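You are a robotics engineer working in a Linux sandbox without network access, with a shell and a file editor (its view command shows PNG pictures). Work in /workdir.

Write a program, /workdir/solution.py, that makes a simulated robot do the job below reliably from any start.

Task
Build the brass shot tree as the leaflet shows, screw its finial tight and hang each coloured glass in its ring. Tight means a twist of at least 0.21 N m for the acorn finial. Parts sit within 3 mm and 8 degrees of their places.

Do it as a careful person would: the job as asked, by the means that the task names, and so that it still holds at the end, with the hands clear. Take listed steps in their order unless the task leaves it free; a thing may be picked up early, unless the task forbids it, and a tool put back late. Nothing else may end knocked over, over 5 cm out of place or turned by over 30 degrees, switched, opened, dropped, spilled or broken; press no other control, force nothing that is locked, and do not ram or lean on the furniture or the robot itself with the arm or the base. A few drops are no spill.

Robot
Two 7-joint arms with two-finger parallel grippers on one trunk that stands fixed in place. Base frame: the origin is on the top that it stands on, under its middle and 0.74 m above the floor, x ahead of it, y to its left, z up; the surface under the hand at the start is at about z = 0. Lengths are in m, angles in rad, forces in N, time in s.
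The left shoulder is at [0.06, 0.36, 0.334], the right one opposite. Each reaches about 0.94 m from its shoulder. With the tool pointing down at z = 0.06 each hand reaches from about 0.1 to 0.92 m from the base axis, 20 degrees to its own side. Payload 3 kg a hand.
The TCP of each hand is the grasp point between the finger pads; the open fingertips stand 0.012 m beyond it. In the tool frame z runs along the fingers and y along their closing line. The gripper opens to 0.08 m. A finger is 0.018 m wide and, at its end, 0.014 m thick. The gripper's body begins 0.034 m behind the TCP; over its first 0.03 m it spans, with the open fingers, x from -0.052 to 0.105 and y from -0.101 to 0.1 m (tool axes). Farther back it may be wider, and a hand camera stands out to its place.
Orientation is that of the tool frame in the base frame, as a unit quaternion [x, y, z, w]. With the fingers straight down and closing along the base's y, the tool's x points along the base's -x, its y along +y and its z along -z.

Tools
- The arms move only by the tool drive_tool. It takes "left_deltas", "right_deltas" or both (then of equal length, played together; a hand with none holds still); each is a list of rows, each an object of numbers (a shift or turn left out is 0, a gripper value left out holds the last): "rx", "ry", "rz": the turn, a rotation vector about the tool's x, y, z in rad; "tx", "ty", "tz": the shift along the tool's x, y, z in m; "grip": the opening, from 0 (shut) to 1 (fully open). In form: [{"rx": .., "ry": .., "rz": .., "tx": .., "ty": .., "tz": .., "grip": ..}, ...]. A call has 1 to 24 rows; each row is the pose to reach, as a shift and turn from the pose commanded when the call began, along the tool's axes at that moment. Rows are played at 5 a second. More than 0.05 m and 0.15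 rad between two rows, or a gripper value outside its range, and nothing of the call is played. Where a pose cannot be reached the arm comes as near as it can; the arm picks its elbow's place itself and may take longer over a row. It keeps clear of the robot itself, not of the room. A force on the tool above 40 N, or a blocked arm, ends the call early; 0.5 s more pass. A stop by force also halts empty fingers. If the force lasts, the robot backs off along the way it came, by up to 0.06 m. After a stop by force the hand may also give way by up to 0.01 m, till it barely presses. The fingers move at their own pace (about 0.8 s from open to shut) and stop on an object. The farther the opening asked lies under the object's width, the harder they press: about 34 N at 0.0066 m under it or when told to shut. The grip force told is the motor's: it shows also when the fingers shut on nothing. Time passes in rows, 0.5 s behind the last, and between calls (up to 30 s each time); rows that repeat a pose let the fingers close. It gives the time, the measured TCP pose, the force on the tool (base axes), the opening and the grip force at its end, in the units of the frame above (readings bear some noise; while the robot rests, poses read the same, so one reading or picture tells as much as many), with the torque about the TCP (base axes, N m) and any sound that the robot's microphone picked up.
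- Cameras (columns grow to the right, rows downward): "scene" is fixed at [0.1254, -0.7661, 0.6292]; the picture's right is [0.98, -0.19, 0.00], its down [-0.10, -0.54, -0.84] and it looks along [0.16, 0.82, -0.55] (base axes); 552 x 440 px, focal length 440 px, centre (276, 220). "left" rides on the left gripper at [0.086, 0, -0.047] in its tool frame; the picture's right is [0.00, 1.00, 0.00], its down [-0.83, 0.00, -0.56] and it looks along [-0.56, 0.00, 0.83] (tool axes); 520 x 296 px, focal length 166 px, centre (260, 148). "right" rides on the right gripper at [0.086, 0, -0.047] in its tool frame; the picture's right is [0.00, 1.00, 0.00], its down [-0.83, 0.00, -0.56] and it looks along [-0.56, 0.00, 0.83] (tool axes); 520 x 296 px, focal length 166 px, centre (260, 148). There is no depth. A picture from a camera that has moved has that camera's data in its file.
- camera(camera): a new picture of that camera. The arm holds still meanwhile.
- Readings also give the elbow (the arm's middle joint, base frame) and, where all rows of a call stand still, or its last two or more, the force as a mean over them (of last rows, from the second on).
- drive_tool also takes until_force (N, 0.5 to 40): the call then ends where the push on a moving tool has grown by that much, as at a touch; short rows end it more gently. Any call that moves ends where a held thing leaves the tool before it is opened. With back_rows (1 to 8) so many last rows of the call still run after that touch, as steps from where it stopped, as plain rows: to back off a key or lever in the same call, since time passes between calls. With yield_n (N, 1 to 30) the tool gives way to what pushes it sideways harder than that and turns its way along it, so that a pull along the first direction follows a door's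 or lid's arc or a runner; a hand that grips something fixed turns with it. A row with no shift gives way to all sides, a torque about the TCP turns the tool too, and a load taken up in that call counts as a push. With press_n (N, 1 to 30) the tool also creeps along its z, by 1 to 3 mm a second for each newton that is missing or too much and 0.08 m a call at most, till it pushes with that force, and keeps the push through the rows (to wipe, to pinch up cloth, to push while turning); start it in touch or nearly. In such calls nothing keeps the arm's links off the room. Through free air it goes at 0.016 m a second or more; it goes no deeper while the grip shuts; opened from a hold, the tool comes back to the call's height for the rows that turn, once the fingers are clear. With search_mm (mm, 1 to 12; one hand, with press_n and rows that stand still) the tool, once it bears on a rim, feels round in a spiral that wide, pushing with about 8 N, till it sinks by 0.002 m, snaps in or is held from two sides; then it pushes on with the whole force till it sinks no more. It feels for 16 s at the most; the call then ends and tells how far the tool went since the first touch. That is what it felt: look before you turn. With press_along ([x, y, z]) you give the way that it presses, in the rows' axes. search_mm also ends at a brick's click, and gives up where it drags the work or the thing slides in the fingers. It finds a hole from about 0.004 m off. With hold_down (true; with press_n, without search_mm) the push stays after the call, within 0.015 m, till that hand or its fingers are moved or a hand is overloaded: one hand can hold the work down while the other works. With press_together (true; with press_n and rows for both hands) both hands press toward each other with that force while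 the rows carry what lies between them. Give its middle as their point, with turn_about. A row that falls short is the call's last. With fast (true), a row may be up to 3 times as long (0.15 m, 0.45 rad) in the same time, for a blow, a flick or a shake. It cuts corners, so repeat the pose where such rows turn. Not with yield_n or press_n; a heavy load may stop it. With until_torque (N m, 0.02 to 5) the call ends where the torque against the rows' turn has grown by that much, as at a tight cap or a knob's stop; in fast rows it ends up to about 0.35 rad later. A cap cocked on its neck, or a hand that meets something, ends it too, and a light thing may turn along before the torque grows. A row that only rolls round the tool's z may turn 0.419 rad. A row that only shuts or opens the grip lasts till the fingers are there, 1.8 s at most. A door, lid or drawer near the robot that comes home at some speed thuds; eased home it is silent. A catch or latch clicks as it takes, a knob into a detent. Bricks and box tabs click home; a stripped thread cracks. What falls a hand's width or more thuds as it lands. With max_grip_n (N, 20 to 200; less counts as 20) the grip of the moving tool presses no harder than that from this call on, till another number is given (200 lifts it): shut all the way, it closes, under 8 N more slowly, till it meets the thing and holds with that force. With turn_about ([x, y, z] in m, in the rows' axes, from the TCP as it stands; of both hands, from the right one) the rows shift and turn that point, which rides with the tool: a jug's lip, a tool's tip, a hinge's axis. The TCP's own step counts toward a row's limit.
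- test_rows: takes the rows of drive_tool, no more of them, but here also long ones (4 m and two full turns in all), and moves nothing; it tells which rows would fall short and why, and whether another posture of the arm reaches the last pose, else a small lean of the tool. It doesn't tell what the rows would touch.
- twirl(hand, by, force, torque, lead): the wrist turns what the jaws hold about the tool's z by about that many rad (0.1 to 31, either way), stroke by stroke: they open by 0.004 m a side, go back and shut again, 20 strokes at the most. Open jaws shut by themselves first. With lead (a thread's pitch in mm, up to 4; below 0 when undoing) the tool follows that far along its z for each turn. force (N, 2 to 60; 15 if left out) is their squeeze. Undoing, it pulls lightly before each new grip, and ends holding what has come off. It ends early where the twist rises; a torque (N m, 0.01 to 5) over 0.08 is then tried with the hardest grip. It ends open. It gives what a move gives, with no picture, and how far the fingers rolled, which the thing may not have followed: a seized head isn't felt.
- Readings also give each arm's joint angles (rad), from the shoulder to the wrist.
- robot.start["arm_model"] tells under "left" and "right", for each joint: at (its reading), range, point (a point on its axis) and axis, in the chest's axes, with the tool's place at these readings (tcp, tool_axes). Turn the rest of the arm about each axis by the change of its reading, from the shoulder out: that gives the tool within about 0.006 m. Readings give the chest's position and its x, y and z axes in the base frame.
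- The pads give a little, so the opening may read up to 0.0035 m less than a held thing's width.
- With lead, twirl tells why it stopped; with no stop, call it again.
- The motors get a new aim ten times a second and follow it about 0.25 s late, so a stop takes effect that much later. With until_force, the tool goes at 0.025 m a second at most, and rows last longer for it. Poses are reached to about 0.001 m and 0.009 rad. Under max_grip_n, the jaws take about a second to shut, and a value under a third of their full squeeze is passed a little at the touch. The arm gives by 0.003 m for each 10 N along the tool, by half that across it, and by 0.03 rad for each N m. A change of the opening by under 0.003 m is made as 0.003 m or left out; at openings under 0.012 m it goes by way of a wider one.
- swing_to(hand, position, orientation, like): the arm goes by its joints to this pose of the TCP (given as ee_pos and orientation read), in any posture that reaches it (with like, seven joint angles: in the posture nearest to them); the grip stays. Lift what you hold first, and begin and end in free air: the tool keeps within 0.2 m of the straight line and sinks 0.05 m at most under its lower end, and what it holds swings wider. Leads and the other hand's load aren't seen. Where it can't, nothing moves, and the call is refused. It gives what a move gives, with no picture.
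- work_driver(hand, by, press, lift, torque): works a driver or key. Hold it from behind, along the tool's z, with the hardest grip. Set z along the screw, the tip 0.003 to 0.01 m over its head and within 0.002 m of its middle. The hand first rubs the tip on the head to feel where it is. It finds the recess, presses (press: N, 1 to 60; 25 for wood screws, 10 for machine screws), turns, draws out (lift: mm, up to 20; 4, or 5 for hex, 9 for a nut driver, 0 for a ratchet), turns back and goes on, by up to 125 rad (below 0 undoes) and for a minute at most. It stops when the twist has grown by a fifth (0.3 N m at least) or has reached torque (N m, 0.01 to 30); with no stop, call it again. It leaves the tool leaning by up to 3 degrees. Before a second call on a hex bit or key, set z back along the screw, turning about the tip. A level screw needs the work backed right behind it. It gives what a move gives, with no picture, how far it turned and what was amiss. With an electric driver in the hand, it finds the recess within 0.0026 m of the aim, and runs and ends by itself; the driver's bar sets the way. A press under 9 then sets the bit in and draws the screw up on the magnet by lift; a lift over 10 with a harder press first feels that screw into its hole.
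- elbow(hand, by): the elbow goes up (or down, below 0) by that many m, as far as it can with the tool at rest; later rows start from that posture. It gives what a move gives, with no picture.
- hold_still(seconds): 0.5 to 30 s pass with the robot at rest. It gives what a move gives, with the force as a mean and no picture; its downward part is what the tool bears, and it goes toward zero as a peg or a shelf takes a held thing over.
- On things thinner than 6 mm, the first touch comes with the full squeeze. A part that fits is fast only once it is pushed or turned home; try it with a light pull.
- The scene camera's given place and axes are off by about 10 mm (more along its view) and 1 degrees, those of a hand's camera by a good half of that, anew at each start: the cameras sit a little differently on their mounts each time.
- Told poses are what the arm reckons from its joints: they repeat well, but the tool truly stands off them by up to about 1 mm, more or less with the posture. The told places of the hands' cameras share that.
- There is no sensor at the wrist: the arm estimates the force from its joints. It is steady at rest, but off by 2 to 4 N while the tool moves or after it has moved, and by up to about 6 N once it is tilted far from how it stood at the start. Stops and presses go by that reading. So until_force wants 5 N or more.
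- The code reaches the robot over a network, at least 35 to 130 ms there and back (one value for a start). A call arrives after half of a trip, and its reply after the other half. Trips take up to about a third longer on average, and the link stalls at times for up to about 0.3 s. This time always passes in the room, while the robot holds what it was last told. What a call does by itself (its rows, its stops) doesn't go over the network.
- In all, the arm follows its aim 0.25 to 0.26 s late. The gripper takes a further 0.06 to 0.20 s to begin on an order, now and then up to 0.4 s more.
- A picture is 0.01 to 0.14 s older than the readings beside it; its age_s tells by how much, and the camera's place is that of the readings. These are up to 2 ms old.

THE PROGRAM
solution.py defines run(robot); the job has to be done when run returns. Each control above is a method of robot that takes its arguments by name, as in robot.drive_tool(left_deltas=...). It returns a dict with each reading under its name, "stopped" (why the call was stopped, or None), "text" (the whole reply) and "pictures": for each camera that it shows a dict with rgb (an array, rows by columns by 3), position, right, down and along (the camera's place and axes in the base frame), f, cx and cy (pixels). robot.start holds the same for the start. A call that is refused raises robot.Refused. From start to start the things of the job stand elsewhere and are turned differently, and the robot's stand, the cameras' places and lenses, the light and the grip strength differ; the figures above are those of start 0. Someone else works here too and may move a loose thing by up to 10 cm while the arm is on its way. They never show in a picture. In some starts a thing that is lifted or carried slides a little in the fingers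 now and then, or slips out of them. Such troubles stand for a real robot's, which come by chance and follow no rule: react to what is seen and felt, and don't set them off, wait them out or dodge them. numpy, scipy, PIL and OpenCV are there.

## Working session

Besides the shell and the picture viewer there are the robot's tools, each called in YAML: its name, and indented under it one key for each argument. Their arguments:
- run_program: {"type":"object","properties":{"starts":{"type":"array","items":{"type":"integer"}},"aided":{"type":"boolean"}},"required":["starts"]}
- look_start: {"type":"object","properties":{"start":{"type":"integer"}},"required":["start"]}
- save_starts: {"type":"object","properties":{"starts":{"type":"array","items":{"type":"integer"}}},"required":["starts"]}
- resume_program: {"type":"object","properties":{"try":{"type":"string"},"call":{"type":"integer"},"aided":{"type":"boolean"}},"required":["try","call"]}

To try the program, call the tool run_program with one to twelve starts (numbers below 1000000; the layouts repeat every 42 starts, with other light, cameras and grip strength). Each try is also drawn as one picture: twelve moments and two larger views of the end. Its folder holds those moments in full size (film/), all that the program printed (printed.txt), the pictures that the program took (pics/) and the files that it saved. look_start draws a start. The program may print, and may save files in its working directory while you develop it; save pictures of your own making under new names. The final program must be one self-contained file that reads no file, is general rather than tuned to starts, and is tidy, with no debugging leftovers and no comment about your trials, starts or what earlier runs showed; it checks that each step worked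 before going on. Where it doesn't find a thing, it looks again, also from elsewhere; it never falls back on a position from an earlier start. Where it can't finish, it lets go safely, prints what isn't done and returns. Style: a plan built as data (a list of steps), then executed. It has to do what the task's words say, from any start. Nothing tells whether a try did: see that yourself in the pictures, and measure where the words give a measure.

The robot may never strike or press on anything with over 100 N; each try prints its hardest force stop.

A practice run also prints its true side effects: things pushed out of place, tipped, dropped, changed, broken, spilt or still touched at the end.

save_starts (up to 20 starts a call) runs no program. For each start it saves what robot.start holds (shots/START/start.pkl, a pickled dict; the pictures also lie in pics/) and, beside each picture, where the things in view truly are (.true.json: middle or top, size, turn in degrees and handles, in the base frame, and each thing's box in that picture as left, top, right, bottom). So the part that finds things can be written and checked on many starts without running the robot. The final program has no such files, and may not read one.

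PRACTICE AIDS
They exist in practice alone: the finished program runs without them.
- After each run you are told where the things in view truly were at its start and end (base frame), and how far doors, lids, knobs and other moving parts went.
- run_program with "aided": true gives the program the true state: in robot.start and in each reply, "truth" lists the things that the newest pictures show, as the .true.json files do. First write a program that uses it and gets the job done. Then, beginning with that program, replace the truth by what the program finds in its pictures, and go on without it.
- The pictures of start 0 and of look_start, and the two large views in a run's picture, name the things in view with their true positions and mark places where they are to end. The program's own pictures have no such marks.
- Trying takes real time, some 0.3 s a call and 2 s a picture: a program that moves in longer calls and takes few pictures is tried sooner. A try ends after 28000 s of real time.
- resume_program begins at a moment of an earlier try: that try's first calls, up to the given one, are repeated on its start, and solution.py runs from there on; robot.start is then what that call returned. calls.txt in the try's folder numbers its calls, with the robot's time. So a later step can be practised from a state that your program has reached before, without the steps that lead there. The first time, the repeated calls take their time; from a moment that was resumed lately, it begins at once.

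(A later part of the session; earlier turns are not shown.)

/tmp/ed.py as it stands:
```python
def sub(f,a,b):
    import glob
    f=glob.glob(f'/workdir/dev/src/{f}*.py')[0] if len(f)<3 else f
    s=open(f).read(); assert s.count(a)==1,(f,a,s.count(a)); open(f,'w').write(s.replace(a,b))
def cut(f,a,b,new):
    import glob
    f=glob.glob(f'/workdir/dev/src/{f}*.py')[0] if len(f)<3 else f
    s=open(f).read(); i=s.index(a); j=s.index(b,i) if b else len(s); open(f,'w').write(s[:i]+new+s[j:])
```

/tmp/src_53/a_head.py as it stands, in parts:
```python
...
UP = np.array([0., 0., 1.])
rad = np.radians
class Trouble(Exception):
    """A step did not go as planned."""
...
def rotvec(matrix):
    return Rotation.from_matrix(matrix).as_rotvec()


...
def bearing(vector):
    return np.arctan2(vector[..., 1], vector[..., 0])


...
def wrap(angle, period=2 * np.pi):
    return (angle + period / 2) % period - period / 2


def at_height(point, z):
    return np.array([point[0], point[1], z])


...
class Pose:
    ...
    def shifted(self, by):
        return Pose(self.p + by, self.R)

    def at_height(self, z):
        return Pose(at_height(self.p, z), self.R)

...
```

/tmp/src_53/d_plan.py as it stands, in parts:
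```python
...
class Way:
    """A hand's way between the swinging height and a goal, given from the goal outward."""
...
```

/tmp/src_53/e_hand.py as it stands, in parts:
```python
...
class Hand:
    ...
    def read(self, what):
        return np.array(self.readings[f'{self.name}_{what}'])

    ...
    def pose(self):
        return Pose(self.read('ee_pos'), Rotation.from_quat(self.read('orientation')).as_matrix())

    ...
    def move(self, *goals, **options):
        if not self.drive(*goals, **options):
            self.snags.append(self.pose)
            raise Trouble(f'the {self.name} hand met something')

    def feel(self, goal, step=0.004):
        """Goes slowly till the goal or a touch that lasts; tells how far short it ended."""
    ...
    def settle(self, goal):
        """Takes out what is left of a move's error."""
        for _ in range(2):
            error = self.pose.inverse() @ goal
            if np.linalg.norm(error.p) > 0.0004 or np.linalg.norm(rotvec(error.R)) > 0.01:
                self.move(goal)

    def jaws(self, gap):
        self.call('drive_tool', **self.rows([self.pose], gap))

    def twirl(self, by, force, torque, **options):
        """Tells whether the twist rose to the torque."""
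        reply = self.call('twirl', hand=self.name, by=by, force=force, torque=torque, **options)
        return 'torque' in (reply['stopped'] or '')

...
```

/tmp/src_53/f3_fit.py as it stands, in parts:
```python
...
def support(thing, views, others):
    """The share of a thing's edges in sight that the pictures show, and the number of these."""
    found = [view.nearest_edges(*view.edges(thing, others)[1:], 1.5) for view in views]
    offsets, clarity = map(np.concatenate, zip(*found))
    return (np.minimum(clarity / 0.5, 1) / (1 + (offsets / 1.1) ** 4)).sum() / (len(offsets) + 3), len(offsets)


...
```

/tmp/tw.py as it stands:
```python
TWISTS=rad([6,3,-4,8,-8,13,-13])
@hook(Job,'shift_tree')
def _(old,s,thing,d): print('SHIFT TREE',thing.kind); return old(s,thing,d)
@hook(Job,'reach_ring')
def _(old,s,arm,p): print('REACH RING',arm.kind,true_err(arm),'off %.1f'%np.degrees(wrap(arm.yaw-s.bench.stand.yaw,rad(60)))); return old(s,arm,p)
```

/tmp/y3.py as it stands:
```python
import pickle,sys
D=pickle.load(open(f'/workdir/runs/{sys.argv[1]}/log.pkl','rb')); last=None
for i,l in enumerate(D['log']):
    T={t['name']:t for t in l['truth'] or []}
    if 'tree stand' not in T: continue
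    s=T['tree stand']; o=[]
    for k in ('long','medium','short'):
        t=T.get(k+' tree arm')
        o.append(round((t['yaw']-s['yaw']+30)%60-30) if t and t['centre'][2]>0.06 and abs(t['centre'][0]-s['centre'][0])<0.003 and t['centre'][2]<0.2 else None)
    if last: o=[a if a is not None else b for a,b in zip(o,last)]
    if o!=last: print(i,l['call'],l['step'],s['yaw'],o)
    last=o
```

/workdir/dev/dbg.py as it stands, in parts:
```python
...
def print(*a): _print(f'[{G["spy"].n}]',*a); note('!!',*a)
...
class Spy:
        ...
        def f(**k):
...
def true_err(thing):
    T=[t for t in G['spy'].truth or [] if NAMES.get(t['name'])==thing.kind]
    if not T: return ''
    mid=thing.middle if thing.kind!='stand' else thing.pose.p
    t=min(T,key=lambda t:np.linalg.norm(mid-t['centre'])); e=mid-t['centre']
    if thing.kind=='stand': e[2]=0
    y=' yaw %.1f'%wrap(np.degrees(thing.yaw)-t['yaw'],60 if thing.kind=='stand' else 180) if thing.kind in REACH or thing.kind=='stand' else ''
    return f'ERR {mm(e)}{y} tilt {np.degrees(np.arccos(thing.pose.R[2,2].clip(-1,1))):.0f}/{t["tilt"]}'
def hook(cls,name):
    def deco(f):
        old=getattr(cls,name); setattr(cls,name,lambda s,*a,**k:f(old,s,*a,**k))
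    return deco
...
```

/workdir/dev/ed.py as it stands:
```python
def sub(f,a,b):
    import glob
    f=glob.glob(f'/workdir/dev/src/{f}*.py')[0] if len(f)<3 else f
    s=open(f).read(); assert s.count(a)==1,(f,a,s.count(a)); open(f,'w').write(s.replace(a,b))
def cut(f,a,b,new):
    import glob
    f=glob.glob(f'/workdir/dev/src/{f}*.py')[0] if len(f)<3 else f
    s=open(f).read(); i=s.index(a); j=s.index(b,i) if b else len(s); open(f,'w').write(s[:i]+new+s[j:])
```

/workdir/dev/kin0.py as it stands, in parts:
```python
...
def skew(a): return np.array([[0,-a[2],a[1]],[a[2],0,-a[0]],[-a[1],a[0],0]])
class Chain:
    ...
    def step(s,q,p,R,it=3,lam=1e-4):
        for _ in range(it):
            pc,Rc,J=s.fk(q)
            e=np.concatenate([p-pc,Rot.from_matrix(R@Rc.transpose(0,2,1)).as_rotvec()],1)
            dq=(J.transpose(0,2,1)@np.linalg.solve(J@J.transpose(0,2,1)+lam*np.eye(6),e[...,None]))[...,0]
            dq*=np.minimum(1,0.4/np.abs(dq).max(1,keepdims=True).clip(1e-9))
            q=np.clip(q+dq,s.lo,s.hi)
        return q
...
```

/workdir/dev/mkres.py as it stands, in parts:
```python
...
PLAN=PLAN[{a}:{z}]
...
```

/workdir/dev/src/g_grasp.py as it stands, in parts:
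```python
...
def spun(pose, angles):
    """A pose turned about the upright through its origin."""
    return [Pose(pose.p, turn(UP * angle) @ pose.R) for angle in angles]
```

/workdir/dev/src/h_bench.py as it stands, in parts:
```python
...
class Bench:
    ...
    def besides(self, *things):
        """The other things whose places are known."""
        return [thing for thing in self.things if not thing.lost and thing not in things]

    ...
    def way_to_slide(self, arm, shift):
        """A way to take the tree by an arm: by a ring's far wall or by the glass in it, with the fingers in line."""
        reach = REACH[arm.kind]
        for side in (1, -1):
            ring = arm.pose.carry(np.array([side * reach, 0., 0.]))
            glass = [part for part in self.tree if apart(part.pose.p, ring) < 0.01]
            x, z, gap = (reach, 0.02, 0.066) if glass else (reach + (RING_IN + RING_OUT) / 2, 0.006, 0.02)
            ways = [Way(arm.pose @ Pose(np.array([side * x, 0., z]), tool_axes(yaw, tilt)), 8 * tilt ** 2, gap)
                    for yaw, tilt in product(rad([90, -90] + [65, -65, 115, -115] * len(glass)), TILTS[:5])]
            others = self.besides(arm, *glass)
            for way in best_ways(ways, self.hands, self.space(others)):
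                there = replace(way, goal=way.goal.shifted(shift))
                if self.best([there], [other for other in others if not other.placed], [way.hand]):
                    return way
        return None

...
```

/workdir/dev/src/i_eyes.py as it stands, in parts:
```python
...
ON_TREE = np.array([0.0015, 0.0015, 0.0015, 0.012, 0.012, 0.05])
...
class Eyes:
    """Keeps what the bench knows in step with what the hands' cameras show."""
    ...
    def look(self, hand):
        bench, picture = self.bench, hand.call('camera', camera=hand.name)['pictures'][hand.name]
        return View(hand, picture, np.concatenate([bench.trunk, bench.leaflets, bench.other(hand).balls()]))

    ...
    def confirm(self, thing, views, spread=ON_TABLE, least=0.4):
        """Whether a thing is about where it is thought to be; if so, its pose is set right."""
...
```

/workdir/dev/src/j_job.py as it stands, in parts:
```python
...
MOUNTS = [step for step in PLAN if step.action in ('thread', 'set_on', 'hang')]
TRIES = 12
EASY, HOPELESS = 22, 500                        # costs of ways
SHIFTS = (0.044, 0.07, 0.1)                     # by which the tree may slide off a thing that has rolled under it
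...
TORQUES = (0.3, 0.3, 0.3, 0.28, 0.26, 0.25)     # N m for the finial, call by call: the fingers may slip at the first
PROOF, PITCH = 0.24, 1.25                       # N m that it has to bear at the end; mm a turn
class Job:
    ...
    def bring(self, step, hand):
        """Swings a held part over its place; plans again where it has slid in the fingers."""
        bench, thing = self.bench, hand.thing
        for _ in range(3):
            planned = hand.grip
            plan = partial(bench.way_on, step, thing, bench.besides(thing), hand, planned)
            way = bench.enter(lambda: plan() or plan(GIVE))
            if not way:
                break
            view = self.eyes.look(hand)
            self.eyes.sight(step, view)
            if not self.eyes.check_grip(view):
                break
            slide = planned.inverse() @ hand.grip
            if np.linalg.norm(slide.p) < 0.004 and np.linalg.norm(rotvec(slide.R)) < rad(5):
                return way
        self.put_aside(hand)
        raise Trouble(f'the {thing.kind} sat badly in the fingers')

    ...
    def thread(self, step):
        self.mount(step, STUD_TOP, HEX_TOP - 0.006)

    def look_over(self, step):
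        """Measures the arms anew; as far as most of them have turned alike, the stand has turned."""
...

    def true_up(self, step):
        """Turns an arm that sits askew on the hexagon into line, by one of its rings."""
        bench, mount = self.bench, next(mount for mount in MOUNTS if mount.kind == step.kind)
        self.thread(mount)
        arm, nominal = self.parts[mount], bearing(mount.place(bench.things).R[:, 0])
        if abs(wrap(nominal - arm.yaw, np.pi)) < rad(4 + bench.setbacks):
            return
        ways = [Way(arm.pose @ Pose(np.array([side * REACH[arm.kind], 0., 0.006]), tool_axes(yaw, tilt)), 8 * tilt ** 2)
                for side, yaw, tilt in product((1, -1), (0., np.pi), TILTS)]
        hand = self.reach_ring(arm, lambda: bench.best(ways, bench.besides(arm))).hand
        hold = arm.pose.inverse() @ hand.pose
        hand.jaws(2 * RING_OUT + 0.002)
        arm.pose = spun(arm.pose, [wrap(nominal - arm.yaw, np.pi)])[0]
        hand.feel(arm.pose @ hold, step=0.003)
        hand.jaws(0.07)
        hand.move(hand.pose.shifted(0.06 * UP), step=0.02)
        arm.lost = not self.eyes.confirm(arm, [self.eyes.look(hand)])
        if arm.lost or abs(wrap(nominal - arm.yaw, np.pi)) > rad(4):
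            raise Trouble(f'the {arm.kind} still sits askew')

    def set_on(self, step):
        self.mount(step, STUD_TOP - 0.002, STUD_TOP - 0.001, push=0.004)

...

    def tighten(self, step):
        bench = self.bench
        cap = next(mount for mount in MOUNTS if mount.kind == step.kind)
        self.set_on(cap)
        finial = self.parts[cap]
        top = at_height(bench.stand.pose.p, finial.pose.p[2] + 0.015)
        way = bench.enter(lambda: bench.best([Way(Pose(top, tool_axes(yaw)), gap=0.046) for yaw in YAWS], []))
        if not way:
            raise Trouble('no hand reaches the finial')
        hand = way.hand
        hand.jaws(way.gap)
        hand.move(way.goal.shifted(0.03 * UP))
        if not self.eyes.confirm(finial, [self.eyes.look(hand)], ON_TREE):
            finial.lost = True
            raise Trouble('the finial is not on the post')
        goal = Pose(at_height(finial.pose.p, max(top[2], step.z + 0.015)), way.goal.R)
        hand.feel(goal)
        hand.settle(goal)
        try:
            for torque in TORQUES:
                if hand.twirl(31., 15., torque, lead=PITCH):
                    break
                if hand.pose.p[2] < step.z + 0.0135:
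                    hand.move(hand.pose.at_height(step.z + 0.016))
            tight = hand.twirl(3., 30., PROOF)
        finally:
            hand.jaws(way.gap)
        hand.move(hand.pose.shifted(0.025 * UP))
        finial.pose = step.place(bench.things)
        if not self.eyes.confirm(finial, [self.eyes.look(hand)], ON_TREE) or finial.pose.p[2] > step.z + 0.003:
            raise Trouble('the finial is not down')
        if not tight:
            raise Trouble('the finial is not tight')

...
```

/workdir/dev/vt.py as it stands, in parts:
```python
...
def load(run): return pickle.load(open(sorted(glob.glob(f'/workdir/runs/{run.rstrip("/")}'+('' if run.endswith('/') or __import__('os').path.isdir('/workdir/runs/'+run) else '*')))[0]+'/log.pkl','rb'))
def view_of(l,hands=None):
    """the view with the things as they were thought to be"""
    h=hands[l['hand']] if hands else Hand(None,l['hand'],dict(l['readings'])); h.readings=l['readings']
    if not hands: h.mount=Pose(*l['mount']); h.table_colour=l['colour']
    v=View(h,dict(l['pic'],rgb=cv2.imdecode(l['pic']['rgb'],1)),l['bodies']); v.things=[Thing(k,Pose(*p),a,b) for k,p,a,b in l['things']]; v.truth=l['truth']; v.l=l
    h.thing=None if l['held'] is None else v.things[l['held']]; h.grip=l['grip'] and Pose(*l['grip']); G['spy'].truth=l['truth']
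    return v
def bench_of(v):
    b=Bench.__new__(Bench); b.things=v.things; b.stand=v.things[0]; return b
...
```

```bash
cd /workdir/dev; for s in 70 82 83 79 72; do echo "== $s"; python /tmp/y3.py 054_start$s | cut -c1-120; done; sed -n 340,445p /workdir/runs/054_start70/log.txt | grep -v "swing\|pic " | cut -c1-150 | tail -62
```

```text
== 70
0 5 find the parts -82.0 [None, None, None]
22 111 thread the long arm -82.0 [-4, None, None]
24 126 true_up the long arm -82.0 [0, None, None]
34 178 thread the medium arm -82.0 [0, 1, None]
44 237 thread the short arm -82.0 [0, 1, 0]
64 348 tighten the finial -82.0 [0, 1, -8]
== 82
0 4 find the parts -91.0 [None, None, None]
26 126 thread the long arm -91.0 [-1, None, None]
36 185 thread the medium arm -91.0 [-1, -1, None]
46 239 thread the short arm -91.0 [-1, -1, 0]
62 318 set_on the finial -91.0 [-1, 4, 3]
63 320 set_on the finial -91.0 [-1, 5, 4]
73 365 true_up the medium arm -91.0 [-1, 0, -1]
77 397 tighten the finial -91.0 [-1, -1, -8]
== 83
0 5 find the parts 166.0 [None, None, None]
25 114 thread the long arm 166.0 [4, None, None]
35 173 thread the medium arm 166.0 [4, 1, None]
45 229 thread the short arm 166.0 [4, 1, 0]
== 79
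0 5 find the parts -6.0 [None, None, None]
22 107 thread the long arm -6.0 [-2, None, None]
32 162 thread the medium arm -6.0 [-2, -1, None]
42 218 thread the short arm -6.0 [-2, -1, 2]
59 309 tighten the finial -6.0 [-2, -1, 1]
== 72
0 5 find the parts 86.0 [None, None, None]
18 81 thread the long arm 86.0 [-3, None, None]
29 142 thread the medium arm 86.0 [-3, -2, None]
39 197 thread the short arm 86.0 [-3, -2, -3]
    [289] drive l [0.2845, -0.009, 0.2249] F[-0.2, 3.4, 1.2] g0.0269 t491.2 7.0 stopped in row 2 (left hand): the force on the tool changed by as much
    [290] drive l [0.2842, -0.0089, 0.2341] F[1.6, 2.2, -0.5] g0.0269 t491.9 
    [291] drive l [0.2855, -0.0096, 0.2337] F[-0.2, 1.0, -1.4] g0.0269 t492.7 
  sight short arm sup 0.24/276 shift (-0.2 -0.4 1.6) ERR (-1.5 -0.5 -0.1) yaw 0.2 tilt 0/0
  grip finial True sup 0.63/48 slide (0.9 0.1 -0.3) [ 0.   0.6 -0.7] ERR (-0.7 0.1 -0.6) tilt 1/2
    [293] drive l [0.2802, -0.0048, 0.235] F[2.6, 0.8, -2.5] g0.0269 t494.1 
  sight short arm sup 0.22/270 shift (-0.0 -0.4 1.6) ERR (-1.3 -0.6 -0.1) yaw 0.1 tilt 0/0
  grip finial True sup 0.67/47 slide (0.6 0.2 -0.4) [-0.  -0.  -0.3] ERR (-0.5 0.1 -0.9) tilt 0/1
    [295] drive l [0.28, -0.0051, 0.235] F[1.3, 2.6, -0.9] g0.0269 t495.5 
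    [296] drive l [0.28, -0.0051, 0.2352] F[1.5, 2.5, -0.4] g0.0269 t496.3 
    [297] drive l [0.28, -0.0052, 0.2272] F[0.7, 1.1, -0.6] g0.0269 t497.4 6.0
    [298] drive l [0.2805, -0.0044, 0.2245] F[4.2, -0.7, 0.7] g0.0269 t498.7 6.0 stopped in row 3 (left hand): the force on the tool changed by as muc
    [299] drive l [0.281, -0.0043, 0.2241] F[2.0, 1.3, -1.2] g0.0269 t499.8 7.0 stopped in row 3 (left hand): the force on the tool changed by as much
    [300] drive l [0.2797, -0.0045, 0.2359] F[2.1, 1.1, -2.7] g0.0269 t500.8 
    [301] drive l [0.2806, -0.0049, 0.2355] F[2.4, 1.5, -1.3] g0.0269 t501.6 
  sight short arm sup 0.23/270 shift (-0.3 -0.6 1.5) ERR (-1.4 -0.8 -0.1) yaw 0.1 tilt 0/0
  grip finial True sup 0.67/46 slide (0.1 0.1 0.1) [-0.   0.3 -0.2] ERR (0.0 -0.1 -0.5) tilt 1/2
    [303] drive l [0.2786, -0.0062, 0.2348] F[1.6, 1.5, -0.4] g0.0269 t502.9 
    [304] drive l [0.2787, -0.0062, 0.236] F[1.7, 1.9, -1.5] g0.0269 t503.7 
    [305] drive l [0.2795, -0.0058, 0.2261] F[2.0, 0.7, 0.2] g0.0269 t504.9 6.0
    [306] drive l [0.2794, -0.0059, 0.2249] F[2.4, 0.9, 2.8] g0.0269 t506.1 6.0 stopped in row 3 (left hand): the force on the tool changed by as much
    [307] drive l [0.2794, -0.0058, 0.2248] F[2.0, 1.0, 0.7] g0.0269 t507.2 7.0 stopped in row 3 (left hand): the force on the tool changed by as much
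    [308] drive l [0.2797, -0.0057, 0.2355] F[1.9, 4.9, -1.7] g0.0269 t508.2 
    [309] drive l [0.2785, -0.0063, 0.2358] F[1.2, 2.9, -1.9] g0.0269 t509.0 
  sight short arm sup 0.23/266 shift (-0.3 -0.2 1.4) ERR (-1.5 -0.6 -0.1) yaw 0.1 tilt 0/0
  grip finial True sup 0.62/44 slide (-1.5 -0.7 0.4) [ 0.1 -0.4  1.2] ERR (-1.1 0.0 0.3) tilt 1/1
    [311] drive l [0.2818, -0.0038, 0.2343] F[1.3, 1.3, -2.3] g0.0269 t510.2 
  sight short arm sup 0.23/275 shift (-0.1 -0.4 1.5) ERR (-1.3 -0.7 -0.1) yaw 0.1 tilt 0/0
  grip finial True sup 0.65/49 slide (1.4 0.6 -0.5) [-0.1  0.9 -1.1] ERR (0.1 -0.1 -0.6) tilt 1/1
    [313] drive l [0.2818, -0.0038, 0.2348] F[2.7, 1.3, -0.6] g0.0269 t511.5 
    [314] drive l [0.2813, -0.0046, 0.2355] F[2.4, 0.4, -1.4] g0.0269 t512.3 
    [315] drive l [0.2816, -0.0043, 0.2261] F[1.8, 1.1, 0.1] g0.0269 t513.5 6.0
    [316] drive l [0.2816, -0.004, 0.2229] F[1.2, 0.8, -2.3] g0.0269 t514.9 6.0 stopped in row 4 (left hand): the force on the tool changed by as much
    [317] drive l [0.2816, -0.0036, 0.2204] F[2.8, 2.0, -0.1] g0.0269 t516.4 7.0 stopped in row 3 (left hand): the force on the tool changed by as muc
    [318] drive l [0.2816, -0.0035, 0.2205] F[1.6, 3.5, 0.2] g0.0269 t517.6 8.0 stopped in row 2 (left hand): the force on the tool changed by as much
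    [319] drive l [0.2816, -0.0035, 0.2204] F[1.3, 3.4, -0.5] g0.0449 t519.0 
    [320] drive l [0.2809, -0.0038, 0.2651] F[1.4, 0.2, -0.1] g0.0449 t520.3 
  confirm finial True like 0.69 shift (0.9 1.0 -1.0) ERR (-0.4 0.4 -1.0) tilt 0/0
STEP look_over the arms call 321 cpu 113
    [322] drive l [0.2816, -0.0034, 0.3509] F[1.1, 1.2, -2.2] g0.0449 t521.7 
    [327] drive r [0.2152, -0.0354, 0.35] F[0.8, 1.8, 2.4] g0.0801 t533.5 
  confirm long arm True like 0.84 shift (-0.8 -1.6 0.0) ERR (0.2 -0.8 -0.1) yaw 0.2 tilt 0/0
  confirm medium arm True like 0.87 shift (-0.4 -0.9 0.0) ERR (0.3 -0.5 -0.1) yaw -0.1 tilt 0/0
  confirm short arm True like 0.84 shift (1.3 -0.0 0.0) ERR (-0.0 -0.7 -0.1) yaw 0.5 tilt 0/0
STEP true_up the long arm call 332 cpu 116
STEP true_up the medium arm call 332 cpu 116
STEP true_up the short arm call 332 cpu 116
STEP tighten the finial call 332 cpu 116
    [338] drive l [0.2802, -0.0052, 0.3498] F[-0.7, -1.6, 0.3] g0.0449 t551.0 
    [339] drive l [0.2798, -0.0054, 0.2552] F[1.0, 1.6, 1.5] g0.0449 t552.1 
  confirm finial True like 0.81 shift (0.2 0.4 0.8) ERR (-0.3 0.8 -0.2) tilt 0/0
    [341] drive l [0.2794, -0.0043, 0.2256] F[-0.5, 0.1, 0.0] g0.0449 t554.5 6.0
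    [342] twirl l [0.2804, -0.005, 0.2215] F[2.1, 0.6, 0.1] g0.0425 t617.6  fingers rolled: 18.5 strokes: 7
        T [0.0, 0.22, -0.08] 0.1
    [343] twirl l [0.2803, -0.005, 0.2176] F[2.6, -0.1, 0.0] g0.0432 t678.2  fingers rolled: 15.708 strokes: 6
        T [0.24, 0.34, -0.11] 0.1
    [344] twirl l [0.28, -0.0054, 0.2162] F[1.8, -1.8, 2.2] g0.0418 t749.1  fingers rolled: 11.205 strokes: 7 stopped: the twist at the wrist rose to 
        T [0.42, 0.25, -0.14] 0.0
    [345] twirl l [0.28, -0.0055, 0.2162] F[0.9, 0.9, -1.1] g0.0418 t760.8  fingers rolled: 0.0 strokes: 2 stopped: the twist at the wrist rose to the
        T [-0.01, 0.12, -0.06] 0.0
    [346] drive l [0.28, -0.0055, 0.2162] F[0.9, 1.0, -1.1] g0.0459 t761.8 
    [347] drive l [0.2803, -0.0052, 0.2418] F[0.7, -1.6, -0.1] g0.0459 t762.6 
```

```bash
cd /workdir/dev; cat > /tmp/y4.py <<'E'
import pickle,sys,glob,re,os
for d in sorted(glob.glob('/workdir/runs/0[3-9]*')):
    if not os.path.exists(d+'/log.pkl') or int(os.path.basename(d)[:3])<int(sys.argv[1]): continue
    try: D=pickle.load(open(d+'/log.pkl','rb'))
    except Exception: continue
    txt=open(d+'/log.txt').read(); tw=re.findall(r'\[(\d+)\] twirl (\w) \[[^,]+, [^,]+, ([\d.]+)\].*?rolled: ([-\d.]+) strokes: (\d+)( stopped)?',txt)
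    if not tw: continue
    c0,c1=int(tw[0][0]),int(tw[-1][0]); o={}
    for l in D['log']:
        T={t['name']:t for t in l['truth'] or []}
        if 'tree stand' in T: s=T['tree stand']['yaw']
        for k in ('long','medium','short'):
            t=T.get(k+' tree arm')
            if t and 0.06<t['centre'][2]<0.2:
                if l['call']<c0: o[k,0]=round((t['yaw']-s+30)%60-30)
                elif l['call']>c1 and (k,1) not in o: o[k,1]=round((t['yaw']-s+30)%60-30)
    print(os.path.basename(d),[(o.get((k,0)),o.get((k,1))) for k in ('long','medium','short')],tw[0][1],' '.join('%.1f/%.0f%s'%(float(t[2])*1e3,float(t[3]),'T'*bool(t[5])) for t in tw))
E
python /tmp/y4.py 30
```

```text
033_start0 [(0, 0), (0, 0), (0, 0)] r 221.9/18 217.3/16 219.9/4T 219.4/1T
034_start17 [(1, 1), (1, 1), (-1, -1)] r 220.1/18 216.6/16 218.6/4T 218.3/0T
034_start3 [(0, 0), (0, 0), (0, 0)] l 221.1/18 217.2/16 220.1/16 219.0/16 219.8/15 219.8/0T
034_start31 [(-2, -1), (2, 2), (-2, -2)] r 223.5/18 220.1/16 218.6/16 218.5/16 218.4/16 218.3/1T
035_start1 [(0, 0), (0, 0), (2, 2)] l 224.0/18 220.3/16 219.1/6T 218.9/0T
035_start10 [(-1, None), (0, None), (2, None)] l 222.2/18 218.9/16 216.6/11T 216.4/0T
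035_start13 [(None, None), (None, None), (None, None)] r 220.2/18 216.7/16 218.3/4T 218.5/0T
035_start38 [(-1, -2), (-3, -3), (1, 0)] r 221.9/18 218.7/16 217.5/4T 216.9/3 218.4/12 218.8/16 218.4/5T 218.2/3 218.8/15 218.3/6T 218.3/1T
038_start1 [(0, 1), (1, 1), (3, 3)] l 222.2/18 218.5/16 216.1/14T 216.1/0T
040_start1 [(0, 0), (2, 2), (2, 2)] l 222.8/18 219.6/16 217.7/4T 217.5/0T
040_start10 [(3, 3), (3, 3), (3, 3)] l 222.2/18 219.1/16 218.2/10T 218.2/0T
040_start20 [(2, 2), (2, 2), (2, 2)] r 221.7/18 217.8/16 216.6/7T 216.6/0T
040_start5 [(-1, -1), (0, 0), (-1, -6)] r 220.7/18 216.7/16 218.4/7T 218.4/0T
041_start10 [(2, 2), (1, 1), (0, 0)] r 222.1/19 218.0/16 216.4/4T 216.3/0T
041_start22 [(-2, -2), (-2, -2), (-2, -2)] r 220.6/18 216.4/16 217.7/4T 217.6/0T
041_start34 [(-2, -2), (0, -1), (7, 6)] r 222.3/18 219.3/16 218.2/5T 218.2/0T
041_start6 [(0, 0), (0, 0), (-1, 0)] r 222.4/18 219.6/16 218.2/7T 218.2/0T
048_start39 [(0, 0), (2, 2), (1, 1)] r 224.0/18 220.6/16 219.6/5T 219.5/0T
049_start16 [(4, 4), (1, 1), (0, 0)] l 221.7/19 217.9/16 217.5/7T 217.4/0T
049_start23 [(9, 8), (3, 2), (3, 3)] l 223.3/18 219.8/16 218.6/5T 218.4/0T
050_start44 [(-4, -4), (-4, -4), (-4, -4)] r 223.8/18 219.5/16 218.2/6T 218.2/0T
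050_start46 [(-2, -2), (-1, -2), (-2, -3)] r 223.9/18 220.0/16 218.3/16 216.1/13 219.5/6T 219.4/0T
050_start50 [(0, 0), (-1, -1), (1, 1)] r 221.1/18 218.1/16 216.9/6T 216.8/0T
050_start51 [(0, 0), (0, 0), (0, 0)] r 225.0/19 221.4/16 220.9/4T 220.6/0T
050_start53 [(3, 3), (2, 2), (3, 3)] r 221.4/18 217.0/16 218.1/4T 218.2/0T
050_start54 [(0, -1), (-1, -1), (0, -1)] r 223.8/19 220.4/16 219.3/6T 219.1/0T
051_start56 [(1, 1), (1, 1), (3, 3)] l 223.6/18 219.3/16 218.2/7T 218.1/0T
051_start57 [(-1, 0), (-1, -1), (-1, -1)] r 222.0/18 217.9/16 215.9/11T 215.8/1T
051_start59 [(1, 1), (0, 0), (1, -8)] l 220.7/18 216.4/16 218.4/6T 218.4/0T
051_start60 [(4, 3), (2, 2), (4, 4)] r 222.8/18 219.2/16 217.8/9T 217.7/0T
051_start63 [(0, 0), (2, 1), (2, 2)] l 223.7/18 219.8/16 218.5/7T 218.4/0T
051_start66 [(-1, -1), (1, 1), (2, 2)] l 221.9/18 218.5/16 216.9/8T 216.7/0T
051_start67 [(-1, -1), (0, 0), (-1, -2)] r 223.8/18 219.9/16 217.7/12T 217.5/0T
051_start68 [(0, 0), (0, 0), (-1, -1)] r 222.5/18 219.1/16 217.7/4T 217.5/0T
054_start70 [(0, 0), (1, 1), (0, -8)] l 221.5/18 217.6/16 216.2/11T 216.2/0T
054_start72 [(-3, -3), (-2, -2), (-3, -3)] r 223.8/18 220.1/16 218.0/7T 217.8/0T
054_start74 [(-2, -2), (-1, -1), (-2, -2)] l 223.3/19 220.0/16 218.6/9T 218.5/0T
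054_start75 [(0, 0), (1, 1), (-1, -1)] r 222.7/18 219.2/16 217.2/4T 217.0/0T
054_start77 [(-2, -2), (-1, -1), (-1, -2)] r 220.9/18 216.7/16 218.0/4T 218.1/0T
054_start78 [(2, 2), (0, 0), (2, 2)] l 222.4/18 217.2/19 220.0/0T 219.9/0T
054_start79 [(-2, -2), (-1, -1), (2, 1)] l 222.4/18 219.4/16 217.6/11T 217.4/0T
054_start82 [(-1, -1), (0, -1), (-1, -8)] r 219.9/18 215.4/16 219.0/8T 218.8/0T
054_start83 [(4, 4), (1, 1), (0, 0)] l 219.9/18 217.8/16 215.7/7T 216.6/3 217.9/18 217.0/10 218.5/18 218.0/1T 217.9/1T
```

```bash
cd /workdir/dev; grep -A1 "twirl" /workdir/runs/054_start83/log.txt | cut -c1-260; echo; grep -B12 -A45 "no way to take the blue" /workdir/runs/054_start74/log.txt | grep -v "swing\|drive" | cut -c1-170 | head -40; grep -n "found blue\|found stand" /workdir/runs/054_start74/log.txt
```

```text
    [294] twirl l [0.425, 0.0134, 0.2199] F[0.3, -0.5, -0.1] g0.0429 t536.9  fingers rolled: 18.326 strokes: 7
        T [-0.11, 0.11, -0.15] 0.0
    [295] twirl l [0.4249, 0.0135, 0.2178] F[0.1, 0.2, -0.7] g0.0422 t599.3  fingers rolled: 15.708 strokes: 6
        T [-0.1, 0.15, -0.14] 0.1
    [296] twirl l [0.4257, 0.0126, 0.2157] F[-0.2, -0.2, 0.7] g0.0422 t664.7  fingers rolled: 7.487 strokes: 8 stopped: the twist at the wrist rose to the torque asked for
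        T [-0.1, 0.1, -0.15] 0.0
    [297] twirl l [0.4249, 0.0125, 0.2166] F[0.8, -0.3, 0.5] g0.0425 t682.3  fingers rolled: 3.002 strokes: 3
        T [-0.04, 0.04, -0.09] 0.2
--
    [310] twirl l [0.4257, 0.0147, 0.2179] F[-0.2, -0.4, 0.3] g0.0433 t773.4  fingers rolled: 17.558 strokes: 8
        T [-0.02, 0.04, -0.09] 0.0
    [311] twirl l [0.4249, 0.0127, 0.217] F[-0.2, 0.7, -0.1] g0.0429 t837.5  fingers rolled: 9.669 strokes: 8
        T [-0.16, 0.06, -0.07] 0.0
--
    [313] twirl l [0.4245, 0.0131, 0.2185] F[-1.5, -0.2, 0.0] g0.0425 t906.9  fingers rolled: 18.326 strokes: 7
        T [-0.19, -0.05, -0.16] 0.1
    [314] twirl l [0.4245, 0.0135, 0.218] F[0.0, -0.5, -0.6] g0.0433 t929.8  fingers rolled: 0.838 strokes: 2 stopped: the twist at the wrist rose to the torque asked for
        T [-0.04, 0.07, -0.07] 0.1
    [315] twirl l [0.4241, 0.0126, 0.2179] F[0.0, -0.6, 0.1] g0.0429 t952.0  fingers rolled: 0.977 strokes: 4 stopped: the twist at the wrist rose to the torque asked for
        T [0.03, 0.08, -0.09] 0.0

  grip blue glass True sup 0.71/84 slide (-0.1 -0.2 -0.8) [0.2 2.8 1.2] ERR (-0.3 -0.4 -0.3) tilt 3/1
    [550] pic 107 right
  confirm blue glass True like 0.74 shift (-0.6 -0.7 0.0) ERR (-0.7 -1.6 0.0) tilt 0/0
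STEP hang the blue glass call 550 cpu 170
!! aside blue glass
!! hang the blue glass: there is no way to take the blue glass
!! aside blue glass
!! hang the blue glass: there is no way to take the blue glass
  GRASP blue glass left (327.2 -315.0 49.0) yaw -90 tilt 24 cost 10.1 out 0
    [559] pic 108 left
  confirm blue glass True like 0.65 shift (0.6 -0.7 0.0) ERR (-0.2 -0.6 0.0) tilt 0/0
  neighbours
    [561] pic 109 left
  confirm blue glass True like 0.63 shift (-0.5 -2.1 0.0) ERR (-0.7 -2.8 0.0) tilt 0/0
    [570] pic 110 left
  sight short arm sup 0.66/196 shift (-0.2 0.4 2.2) ERR (-0.8 -0.7 -0.1) yaw 0.0 tilt 0/0
  grip blue glass True sup 0.70/57 slide (0.3 0.5 -1.1) [-0.1  2.1  0.9] ERR (-1.0 -1.2 0.6) tilt 2/0
    [572] pic 111 left
  sight short arm sup 0.75/95 shift (0.6 0.3 1.1) ERR (-0.8 -0.7 -0.1) yaw 0.0 tilt 0/0
  grip blue glass True sup 0.69/57 slide (0.2 -0.3 0.2) [ 0.   0.3 -0.4] ERR (-0.5 -0.9 0.6) tilt 0/2
    [579] pic 112 left
  confirm blue glass True like 0.75 shift (0.2 -0.1 -0.5) ERR (-0.5 -0.4 -0.5) tilt 1/0
STEP inspect the parts call 579 cpu 177
    [583] pic 113 left
    [585] pic 114 left
    [587] pic 115 left
97:  found stand (390.9 65.4 108.0) ERR (-0.1 0.4 0.0) yaw -1.1 tilt 0/0
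102:  found blue glass (179.0 92.2 29.0) ERR (-0.0 0.2 0.0) tilt 0/0
103:  found blue glass (327.2 -315.0 29.0) ERR (-0.8 0.0 0.0) tilt 0/0
```

```bash
cd /workdir/dev; grep -B22 "sat badly" /workdir/runs/054_start77/log.txt /workdir/runs/054_start82/log.txt -h | grep -v "swing" | cut -c1-170; grep -c . /workdir/runs/054_start74/log.txt; sed -n 50,58p /workdir/runs/054_start74/log.txt | cut -c1-150
```

```text
  sight medium arm sup 0.79/302 shift (-0.3 0.9 3.1) ERR (-0.7 0.5 -0.1) yaw 0.2 tilt 0/0
  grip orange glass True sup 0.75/77 slide (-0.7 0.2 -1.2) [-0.1  4.5  0.9] ERR (-0.0 0.9 0.9) tilt 5/0
    [342] pic 68 left
  sight medium arm sup 0.74/222 shift (-0.4 -0.6 3.5) ERR (-0.7 0.1 -0.1) yaw 0.2 tilt 0/0
  grip orange glass True sup 0.76/81 slide (0.7 -0.3 1.7) [ 0.1 -5.  -0.6] ERR (1.4 0.7 -0.2) tilt 5/5
    [345] pic 69 left
  sight medium arm sup 0.78/301 shift (-0.3 0.0 3.0) ERR (-0.6 0.4 -0.1) yaw 0.2 tilt 0/0
  grip orange glass True sup 0.77/80 slide (-1.0 0.2 -1.3) [-0.   5.   0.2] ERR (0.1 1.0 0.6) tilt 5/1
    [349] pic 70 left
  grip orange glass True sup 0.71/80 slide (0.4 -0.6 1.2) [ 0.2 -4.5 -2.4] ERR (-1.4 1.3 -0.3) tilt 5/5
  neighbours
    [350] drive l [0.3804, 0.2792, 0.0739] F[-1.3, 1.7, 1.0] g0.0475 t725.4 
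    [351] drive l [0.3809, 0.2792, 0.0495] F[-1.8, 1.7, 0.5] g0.0475 t728.6 6.0
    [352] drive l [0.3809, 0.2792, 0.0495] F[-1.7, 1.8, 1.0] g0.0653 t729.8 
    [353] drive l [0.3797, 0.2799, 0.1192] F[-0.7, 1.7, 1.6] g0.0653 t731.0 
    [354] pic 71 left
  confirm orange glass True like 0.72 shift (1.4 -1.1 0.0) ERR (-0.6 1.9 0.0) tilt 0/0
    [355] drive l [0.3796, 0.2797, 0.3499] F[-0.5, 1.7, 1.1] g0.0653 t733.1 
!! hang the orange glass: the orange glass sat badly in the fingers
--
  sight medium arm sup 0.72/300 shift (-1.6 1.4 3.4) ERR (0.3 0.8 -0.1) yaw 0.3 tilt 0/0
  grip orange glass True sup 0.41/82 slide (4.3 0.0 6.3) [-0.1 -0.1  1. ] ERR (1.7 -0.4 11.1) tilt 1/3
    [475] pic 91 left
  sight medium arm sup 0.70/258 shift (-0.6 -0.5 3.8) ERR (0.0 0.7 -0.1) yaw 0.4 tilt 0/0
  grip orange glass True sup 0.48/85 slide (1.5 0.1 5.2) [-0.3  4.7  2.6] ERR (-0.2 -0.5 6.2) tilt 5/2
    [478] pic 92 left
  sight medium arm sup 0.66/205 shift (-0.2 -0.1 4.0) ERR (0.0 0.7 -0.1) yaw 0.4 tilt 0/0
  grip orange glass True sup 0.67/95 slide (3.9 0.1 5.3) [-0.1 -3.6  1.4] ERR (0.6 0.2 -0.2) tilt 4/5
    [482] pic 93 left
  grip orange glass True sup 0.56/96 slide (0.3 0.1 -0.2) [ 0.  -3.4 -0.9] ERR (1.6 0.6 -0.4) tilt 3/2
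  neighbours ora 0.03:-1.00
    [483] drive l [0.3595, -0.2016, 0.0934] F[-0.5, 2.3, 2.2] g0.0452 t933.9 
    [484] drive l [0.3592, -0.2016, 0.0691] F[0.5, 0.2, 1.7] g0.0452 t937.1 6.0
    [485] drive l [0.3592, -0.2016, 0.0689] F[0.8, 0.2, 2.5] g0.0635 t938.1 
    [486] drive l [0.3581, -0.2002, 0.1385] F[0.4, 2.4, 1.0] g0.0635 t939.4 
    [487] pic 94 left
  confirm orange glass True like 0.80 shift (-0.5 0.5 0.0) ERR (0.5 0.5 0.0) tilt 0/0
    [488] drive l [0.3596, -0.2011, 0.3501] F[0.0, 1.3, 1.4] g0.0635 t941.5 
!! hang the orange glass: the orange glass sat badly in the fingers
748
    [54] drive r [0.2682, 0.0736, 0.351] F[0.7, 0.6, 1.2] g0.0801 t67.2 
    [55] swing r [0.4312, -0.464, 0.3499] F[0.5, -0.1, 1.9] g0.0801 t69.6 
    [56] pic 14 right
    [57] swing r [0.5201, -0.1337, 0.3504] F[0.3, 0.0, 1.2] g0.0801 t72.4 
    [58] pic 15 right
    [59] swing r [0.3989, 0.0567, 0.3498] F[-0.2, 0.0, 1.3] g0.0801 t73.9 
    [60] pic 16 right
    [61] swing r [0.3044, -0.0062, 0.378] F[0.0, -0.8, 1.5] g0.0801 t76.4 
    [62] swing r [0.2419, -0.0945, 0.3497] F[-0.5, 1.3, 0.3] g0.0801 t78.1 
```

```bash
cd /workdir/dev; python - <<'E'
import pickle
D=pickle.load(open('/workdir/runs/054_start83/log.pkl','rb'))
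for i,l in enumerate(D['log']):
    if 270<l['call']<345:
        T={t['name']:t for t in l['truth'] or []}
        print(i,l['call'],l['step'],[(k[:6],T[k]['centre'],T[k]['yaw']) for k in ('tree stand','acorn finial','short tree arm') if k in T])
E
ls /workdir/runs/054_start83; grep -n -i "finial\|turn" /workdir/runs/054_start83/printed.txt | head -5; ls x*.py; grep -l twirl x*.py /tmp/tw.py
```

```text
53 273 set_on the finial [('tree s', [0.425, 0.013, 0.108], 166.0), ('acorn ', [0.425, 0.013, 0.232], -127.0), ('short ', [0.425, 0.013, 0.195], 166.0)]
54 281 look_over the arms [('tree s', [0.425, 0.013, 0.108], 166.0), ('acorn ', [0.425, 0.013, 0.232], -127.0), ('short ', [0.425, 0.013, 0.195], 166.0)]
55 283 look_over the arms [('tree s', [0.425, 0.013, 0.108], 166.0), ('acorn ', [0.425, 0.013, 0.232], -127.0), ('short ', [0.425, 0.013, 0.195], 166.0)]
56 285 look_over the arms [('tree s', [0.425, 0.013, 0.108], 166.0), ('acorn ', [0.425, 0.013, 0.232], -127.0), ('short ', [0.425, 0.013, 0.195], 166.0)]
57 290 tighten the finial [('tree s', [0.425, 0.013, 0.108], 166.0), ('acorn ', [0.425, 0.013, 0.232], -127.0), ('short ', [0.425, 0.013, 0.195], 166.0)]
58 300 tighten the finial [('tree s', [0.425, 0.013, 0.108], 165.0), ('acorn ', [0.425, 0.013, 0.225], -162.0), ('short ', [0.425, 0.013, 0.195], 165.0)]
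59 306 tighten the finial [('tree s', [0.425, 0.013, 0.108], 165.0), ('acorn ', [0.425, 0.013, 0.225], -162.0), ('short ', [0.425, 0.013, 0.195], 165.0)]
60 318 tighten the finial [('tree s', [0.424, 0.013, 0.108], 164.0), ('acorn ', [0.424, 0.013, 0.225], -163.0), ('short ', [0.424, 0.013, 0.195], 164.0)]
61 324 hang the green glass [('tree s', [0.424, 0.013, 0.108], 164.0), ('acorn ', [0.424, 0.013, 0.225], -163.0), ('short ', [0.424, 0.013, 0.195], 164.0)]
62 326 hang the green glass [('tree s', [0.424, 0.013, 0.108], 164.0), ('acorn ', [0.424, 0.013, 0.225], -163.0), ('short ', [0.424, 0.013, 0.195], 164.0)]
63 335 hang the green glass [('tree s', [0.424, 0.013, 0.108], 164.0), ('acorn ', [0.424, 0.013, 0.225], -163.0), ('short ', [0.424, 0.013, 0.195], 164.0)]
64 337 hang the green glass [('tree s', [0.424, 0.013, 0.108], 164.0), ('acorn ', [0.424, 0.013, 0.225], -163.0), ('short ', [0.424, 0.013, 0.195], 164.0)]
65 344 hang the green glass [('tree s', [0.424, 0.013, 0.108], 164.0), ('acorn ', [0.424, 0.013, 0.225], -163.0), ('short ', [0.424, 0.013, 0.195], 164.0)]
calls.txt
film
film.png
log.pkl
log.txt
pics
printed.txt
solution.py
3:[300] tighten the finial: the finial is not tight
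4:[496] The tree is built, its finial is tight and the six glasses hang in their rings.
x1.py
x2.py
x3.py
x4.py
x4h.py
x5.py
x6.py
x7.py
x8.py
x9.py
x_old.py
x_truth.py
x7.py
x8.py
```

```bash
cd /workdir/dev; cat > /tmp/y5.py <<'E'
exec(open('/workdir/dev/vt.py').read())
import os
for d in sorted(glob.glob('/workdir/runs/05[014]*')):
    D=load(os.path.basename(d)); L=[l for l in D['log'] if l['step'].startswith('tighten')]
    if not L: continue
    v=view_of(L[-1]); b=bench_of(v); e=Eyes(b); arm=next(t for t in b.things if t.kind=='short arm'); y=arm.yaw
    fin=next(t for t in b.things if t.kind=='finial'); fin.pose=fin.pose.at_height(0.204)
    r=e.confirm(arm,[v]); print(d[-11:],r,'%.2f/%d'%support(arm,[v],b.besides(arm)),'d %.1f'%np.degrees(wrap(arm.yaw-y)),true_err(arm))
E
OMP_NUM_THREADS=1 python /tmp/y5.py
```

```text
050_start44 True 0.76/340 d -0.0 ERR (-0.7 0.4 -0.1) yaw -0.2 tilt 0/0
050_start46 True 0.65/332 d -0.9 ERR (-0.2 -0.2 -0.1) yaw 0.4 tilt 0/0
050_start50 True 0.74/221 d -0.1 ERR (-0.4 -0.6 -0.1) yaw -0.1 tilt 0/0
050_start51 True 0.69/226 d -0.2 ERR (0.7 0.5 -0.1) yaw -0.1 tilt 0/0
050_start53 True 0.84/298 d -0.1 ERR (-0.4 -0.0 -0.1) yaw -0.3 tilt 0/0
050_start54 True 0.78/241 d -0.2 ERR (-1.5 0.7 -0.1) yaw 0.4 tilt 0/0
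051_start56 True 0.85/333 d -0.1 ERR (0.1 0.3 -0.1) yaw 0.2 tilt 0/0
051_start57 True 0.72/225 d -0.3 ERR (-0.6 -0.6 -0.1) yaw 0.3 tilt 0/0
051_start59 True 0.78/210 d -9.9 ERR (-0.9 -0.6 -0.1) yaw -0.5 tilt 0/0
051_start60 True 0.74/309 d -0.1 ERR (-0.0 0.0 -0.1) yaw 0.2 tilt 0/0
051_start63 True 0.69/289 d -0.7 ERR (0.4 -0.9 -0.1) yaw -0.5 tilt 0/0
051_start66 True 0.61/236 d -0.8 ERR (0.4 -0.1 -0.1) yaw -0.8 tilt 0/0
051_start67 True 0.65/244 d 0.1 ERR (-1.1 -0.3 -0.1) yaw 0.9 tilt 0/0
051_start68 True 0.62/265 d -0.6 ERR (-0.2 0.2 -0.1) yaw -0.7 tilt 0/0
054_start70 True 0.79/333 d -9.0 ERR (-0.1 -0.6 -0.1) yaw -0.5 tilt 0/0
054_start72 True 0.68/287 d 0.3 ERR (0.9 0.8 -0.1) yaw 0.4 tilt 0/0
054_start74 True 0.68/288 d -0.7 ERR (-0.8 -0.3 -0.1) yaw -0.2 tilt 0/0
054_start75 True 0.64/249 d 0.2 ERR (-0.2 0.3 -0.1) yaw 0.5 tilt 0/0
054_start77 True 0.67/266 d 0.4 ERR (-0.8 -0.1 -0.1) yaw 0.9 tilt 0/0
054_start78 True 0.65/245 d -0.6 ERR (0.5 -1.2 -0.1) yaw -0.3 tilt 0/0
054_start79 True 0.67/251 d -0.6 ERR (-0.6 0.4 -0.1) yaw -0.0 tilt 0/0
054_start82 True 0.75/235 d -6.6 ERR (-0.6 0.5 -0.1) yaw -0.1 tilt 0/0
054_start83 True 0.72/293 d -1.1 ERR (-0.7 0.2 -0.1) yaw 0.7 tilt 0/0
```

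```bash
cd /workdir/dev; cat > e10.py <<'E'
from ed import *
cut('j','    def true_up(self, step):','        ways = [Way(arm.pose','''    def skew(self, arm):
        """By how much an arm on the tree has to turn to lie in line."""
        place = MOUNT_OF[arm.kind].place(self.bench.things)
        return wrap(bearing(place.R[:, 0]) - arm.yaw, np.pi)

    def true_up(self, step):
        """Turns an arm that sits askew on the hexagon into line, by one of its rings."""
        self.thread(MOUNT_OF[step.kind])
        bench, arm = self.bench, self.parts[MOUNT_OF[step.kind]]
        if abs(self.skew(arm)) < rad(3 + bench.setbacks):
            return
''')
sub('j',"spun(arm.pose, [wrap(nominal - arm.yaw, np.pi)])[0]","spun(arm.pose, [self.skew(arm)])[0]")
sub('j',"if arm.lost or abs(wrap(nominal - arm.yaw, np.pi)) > rad(4):","if arm.lost or abs(self.skew(arm)) > rad(4):")
sub('j',"TRIES = 12\n","MOUNT_OF = {step.kind: step for step in MOUNTS}\nTRIES = 12\n")
cut('j','    def tighten(self, step):','        top = at_height','''    def tighten(self, step):
        bench, cap = self.bench, MOUNT_OF[step.kind]
        self.set_on(cap)
        self.true_up(MOUNT_OF[cap.on])
        finial, arm = self.parts[cap], self.parts[MOUNT_OF[cap.on]]
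''')
cut('j','        goal = Pose(at_height(finial.pose.p, max','        if not tight:','''        lowest = step.z + 0.0185   # to begin a turn from: lower down, the fingertips would catch the hub
        goal = Pose(at_height(finial.pose.p, max(top[2], lowest)), way.goal.R)
        hand.feel(goal)
        hand.settle(goal)
        try:
            for torque in TORQUES:
                if hand.pose.p[2] < lowest - 0.001:
                    hand.move(hand.pose.at_height(lowest))
                if hand.twirl(31., 15., torque, lead=PITCH):
                    break
            tight = hand.twirl(3., 30., PROOF)
        finally:
            hand.jaws(way.gap)
        hand.move(hand.pose.shifted(0.025 * UP))
        view, finial.pose = self.eyes.look(hand), step.place(bench.things)
        if not self.eyes.confirm(finial, [view], ON_TREE) or finial.pose.p[2] > step.z + 0.003:
            raise Trouble('the finial is not down')
        if self.eyes.confirm(arm, [view]) and abs(self.skew(arm)) > rad(4.5 + bench.setbacks):
            raise Trouble(f'the {arm.kind} has turned with the finial')
''')
sub('j',"""        for _ in range(3):
            planned = hand.grip""","""        for allowed in rad([5, 6, 7, 8]):
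            planned = hand.grip""")
sub('j',"np.linalg.norm(rotvec(slide.R)) < rad(5):","np.linalg.norm(rotvec(slide.R)) < allowed:")
E
python e10.py; awk 'length>120{print FILENAME": "FNR}' src/*.py; python - <<'E'
import pickle
D=pickle.load(open('/workdir/runs/054_start70/log.pkl','rb'))
for i,l in enumerate(D['log']):
    if 320<l['call']<360: print(i,l['call'],l['step'])
E
cat > /tmp/fixarm.py <<'E'

@hook(Job,'tighten')
def _(old,s,step):
    if not G.get('once'):
        G['once']=1; s.parts[MOUNT_OF['finial']]=f=next(t for t in s.bench.things if t.kind=='finial'); f.pose=f.pose.at_height(0.204); s.look_over(step)
    return old(s,step)
E
python mkres.py 054_start70 64 15 16 /tmp/fixarm.py; python -c "
exec(open('/workdir/dev/vt.py').read())
print(PLAN[15])"
```

```text
59 321 set_on the finial
60 328 look_over the arms
61 330 look_over the arms
62 332 look_over the arms
63 340 tighten the finial
64 348 tighten the finial
65 355 hang the green glass
66 357 hang the green glass
2337 ../solution.py
call 348
tighten the finial
```

resume_program:
  try: "054_start70"
  call: 348
  aided: true

```text
start 70: the program ran to its end; ended at 1374 s after 106 calls; force stops 0; side effects: none; picture: runs/055_start70/film.png
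truly, at the start (base frame, m): tree stand middle [0.28, -0.005, 0.108], turned -82.0 degrees; long tree arm middle [0.315, 0.127, 0.009], turned -2.0 degrees; green shooter glass middle [0.45, -0.243, 0.029], turned -120.0 degrees; medium tree arm middle [0.315, 0.226, 0.009], turned 2.0 degrees; spacer sleeve middle [0.263, -0.21, 0.023], turned -99.0 degrees; orange shooter glass middle [0.43, -0.048, 0.029], turned 137.0 degrees; orange shooter glass middle [0.205, -0.147, 0.029], turned -115.0 degrees; short tree arm middle [0.335, 0.364, 0.009], turned -137.0 degrees; blue shooter glass middle [0.369, -0.214, 0.029], turned -28.0 degrees; blue shooter glass middle [0.463, -0.16, 0.029], turned -141.0 degrees; acorn finial middle [0.442, 0.042, 0.012], turned 40.0 degrees; shot tree leaflet middle [0.616, -0.165, 0.133], turned -88.0 degrees; red dasher bottle middle [0.415, -0.425, 0.05], turned -90.0 degrees; small rye bottle middle [0.44, -0.515, 0.07], turned -90.0 degrees; absinthe glass middle [0.37, 0.545, 0.053], turned -90.0 degrees
truly, at the end (base frame, m): tree stand middle [0.283, -0.004, 0.108], turned -81.0 degrees; long tree arm middle [0.283, -0.004, 0.067], turned 39.0 degrees; spacer sleeve middle [0.283, -0.005, 0.099], turned -2.0 degrees; green shooter glass middle [0.45, -0.243, 0.029], turned -120.0 degrees; medium tree arm middle [0.283, -0.004, 0.131], turned -77.0 degrees; spacer sleeve middle [0.283, -0.004, 0.163], turned 79.0 degrees; orange shooter glass middle [0.205, -0.147, 0.029], turned -115.0 degrees; short tree arm middle [0.283, -0.005, 0.195], turned -26.0 degrees; blue shooter glass middle [0.369, -0.214, 0.029], turned -28.0 degrees; blue shooter glass middle [0.463, -0.16, 0.029], turned -141.0 degrees; acorn finial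 middle [0.283, -0.004, 0.225], turned -11.0 degrees; copper stirring spoon middle [0.187, -0.777, 0.021], turned -90.0 degrees; bar board middle [0.33, -0.78, 0.022], turned -90.0 degrees; spoon holder middle [0.187, -0.77, 0.013], turned -90.0 degrees; lemon twist middle [0.19, -0.6, 0.009], turned -20.0 degrees; amber rinse bottle middle [0.325, -0.525, 0.046], turned -90.0 degrees
[43] tighten the finial: the short arm has turned with the finial
[72] tighten the finial: the finial is not tight
[88] tighten the finial: the short arm still sits askew
[106] The tree is built, its finial is tight and the six glasses hang in their rings.
```

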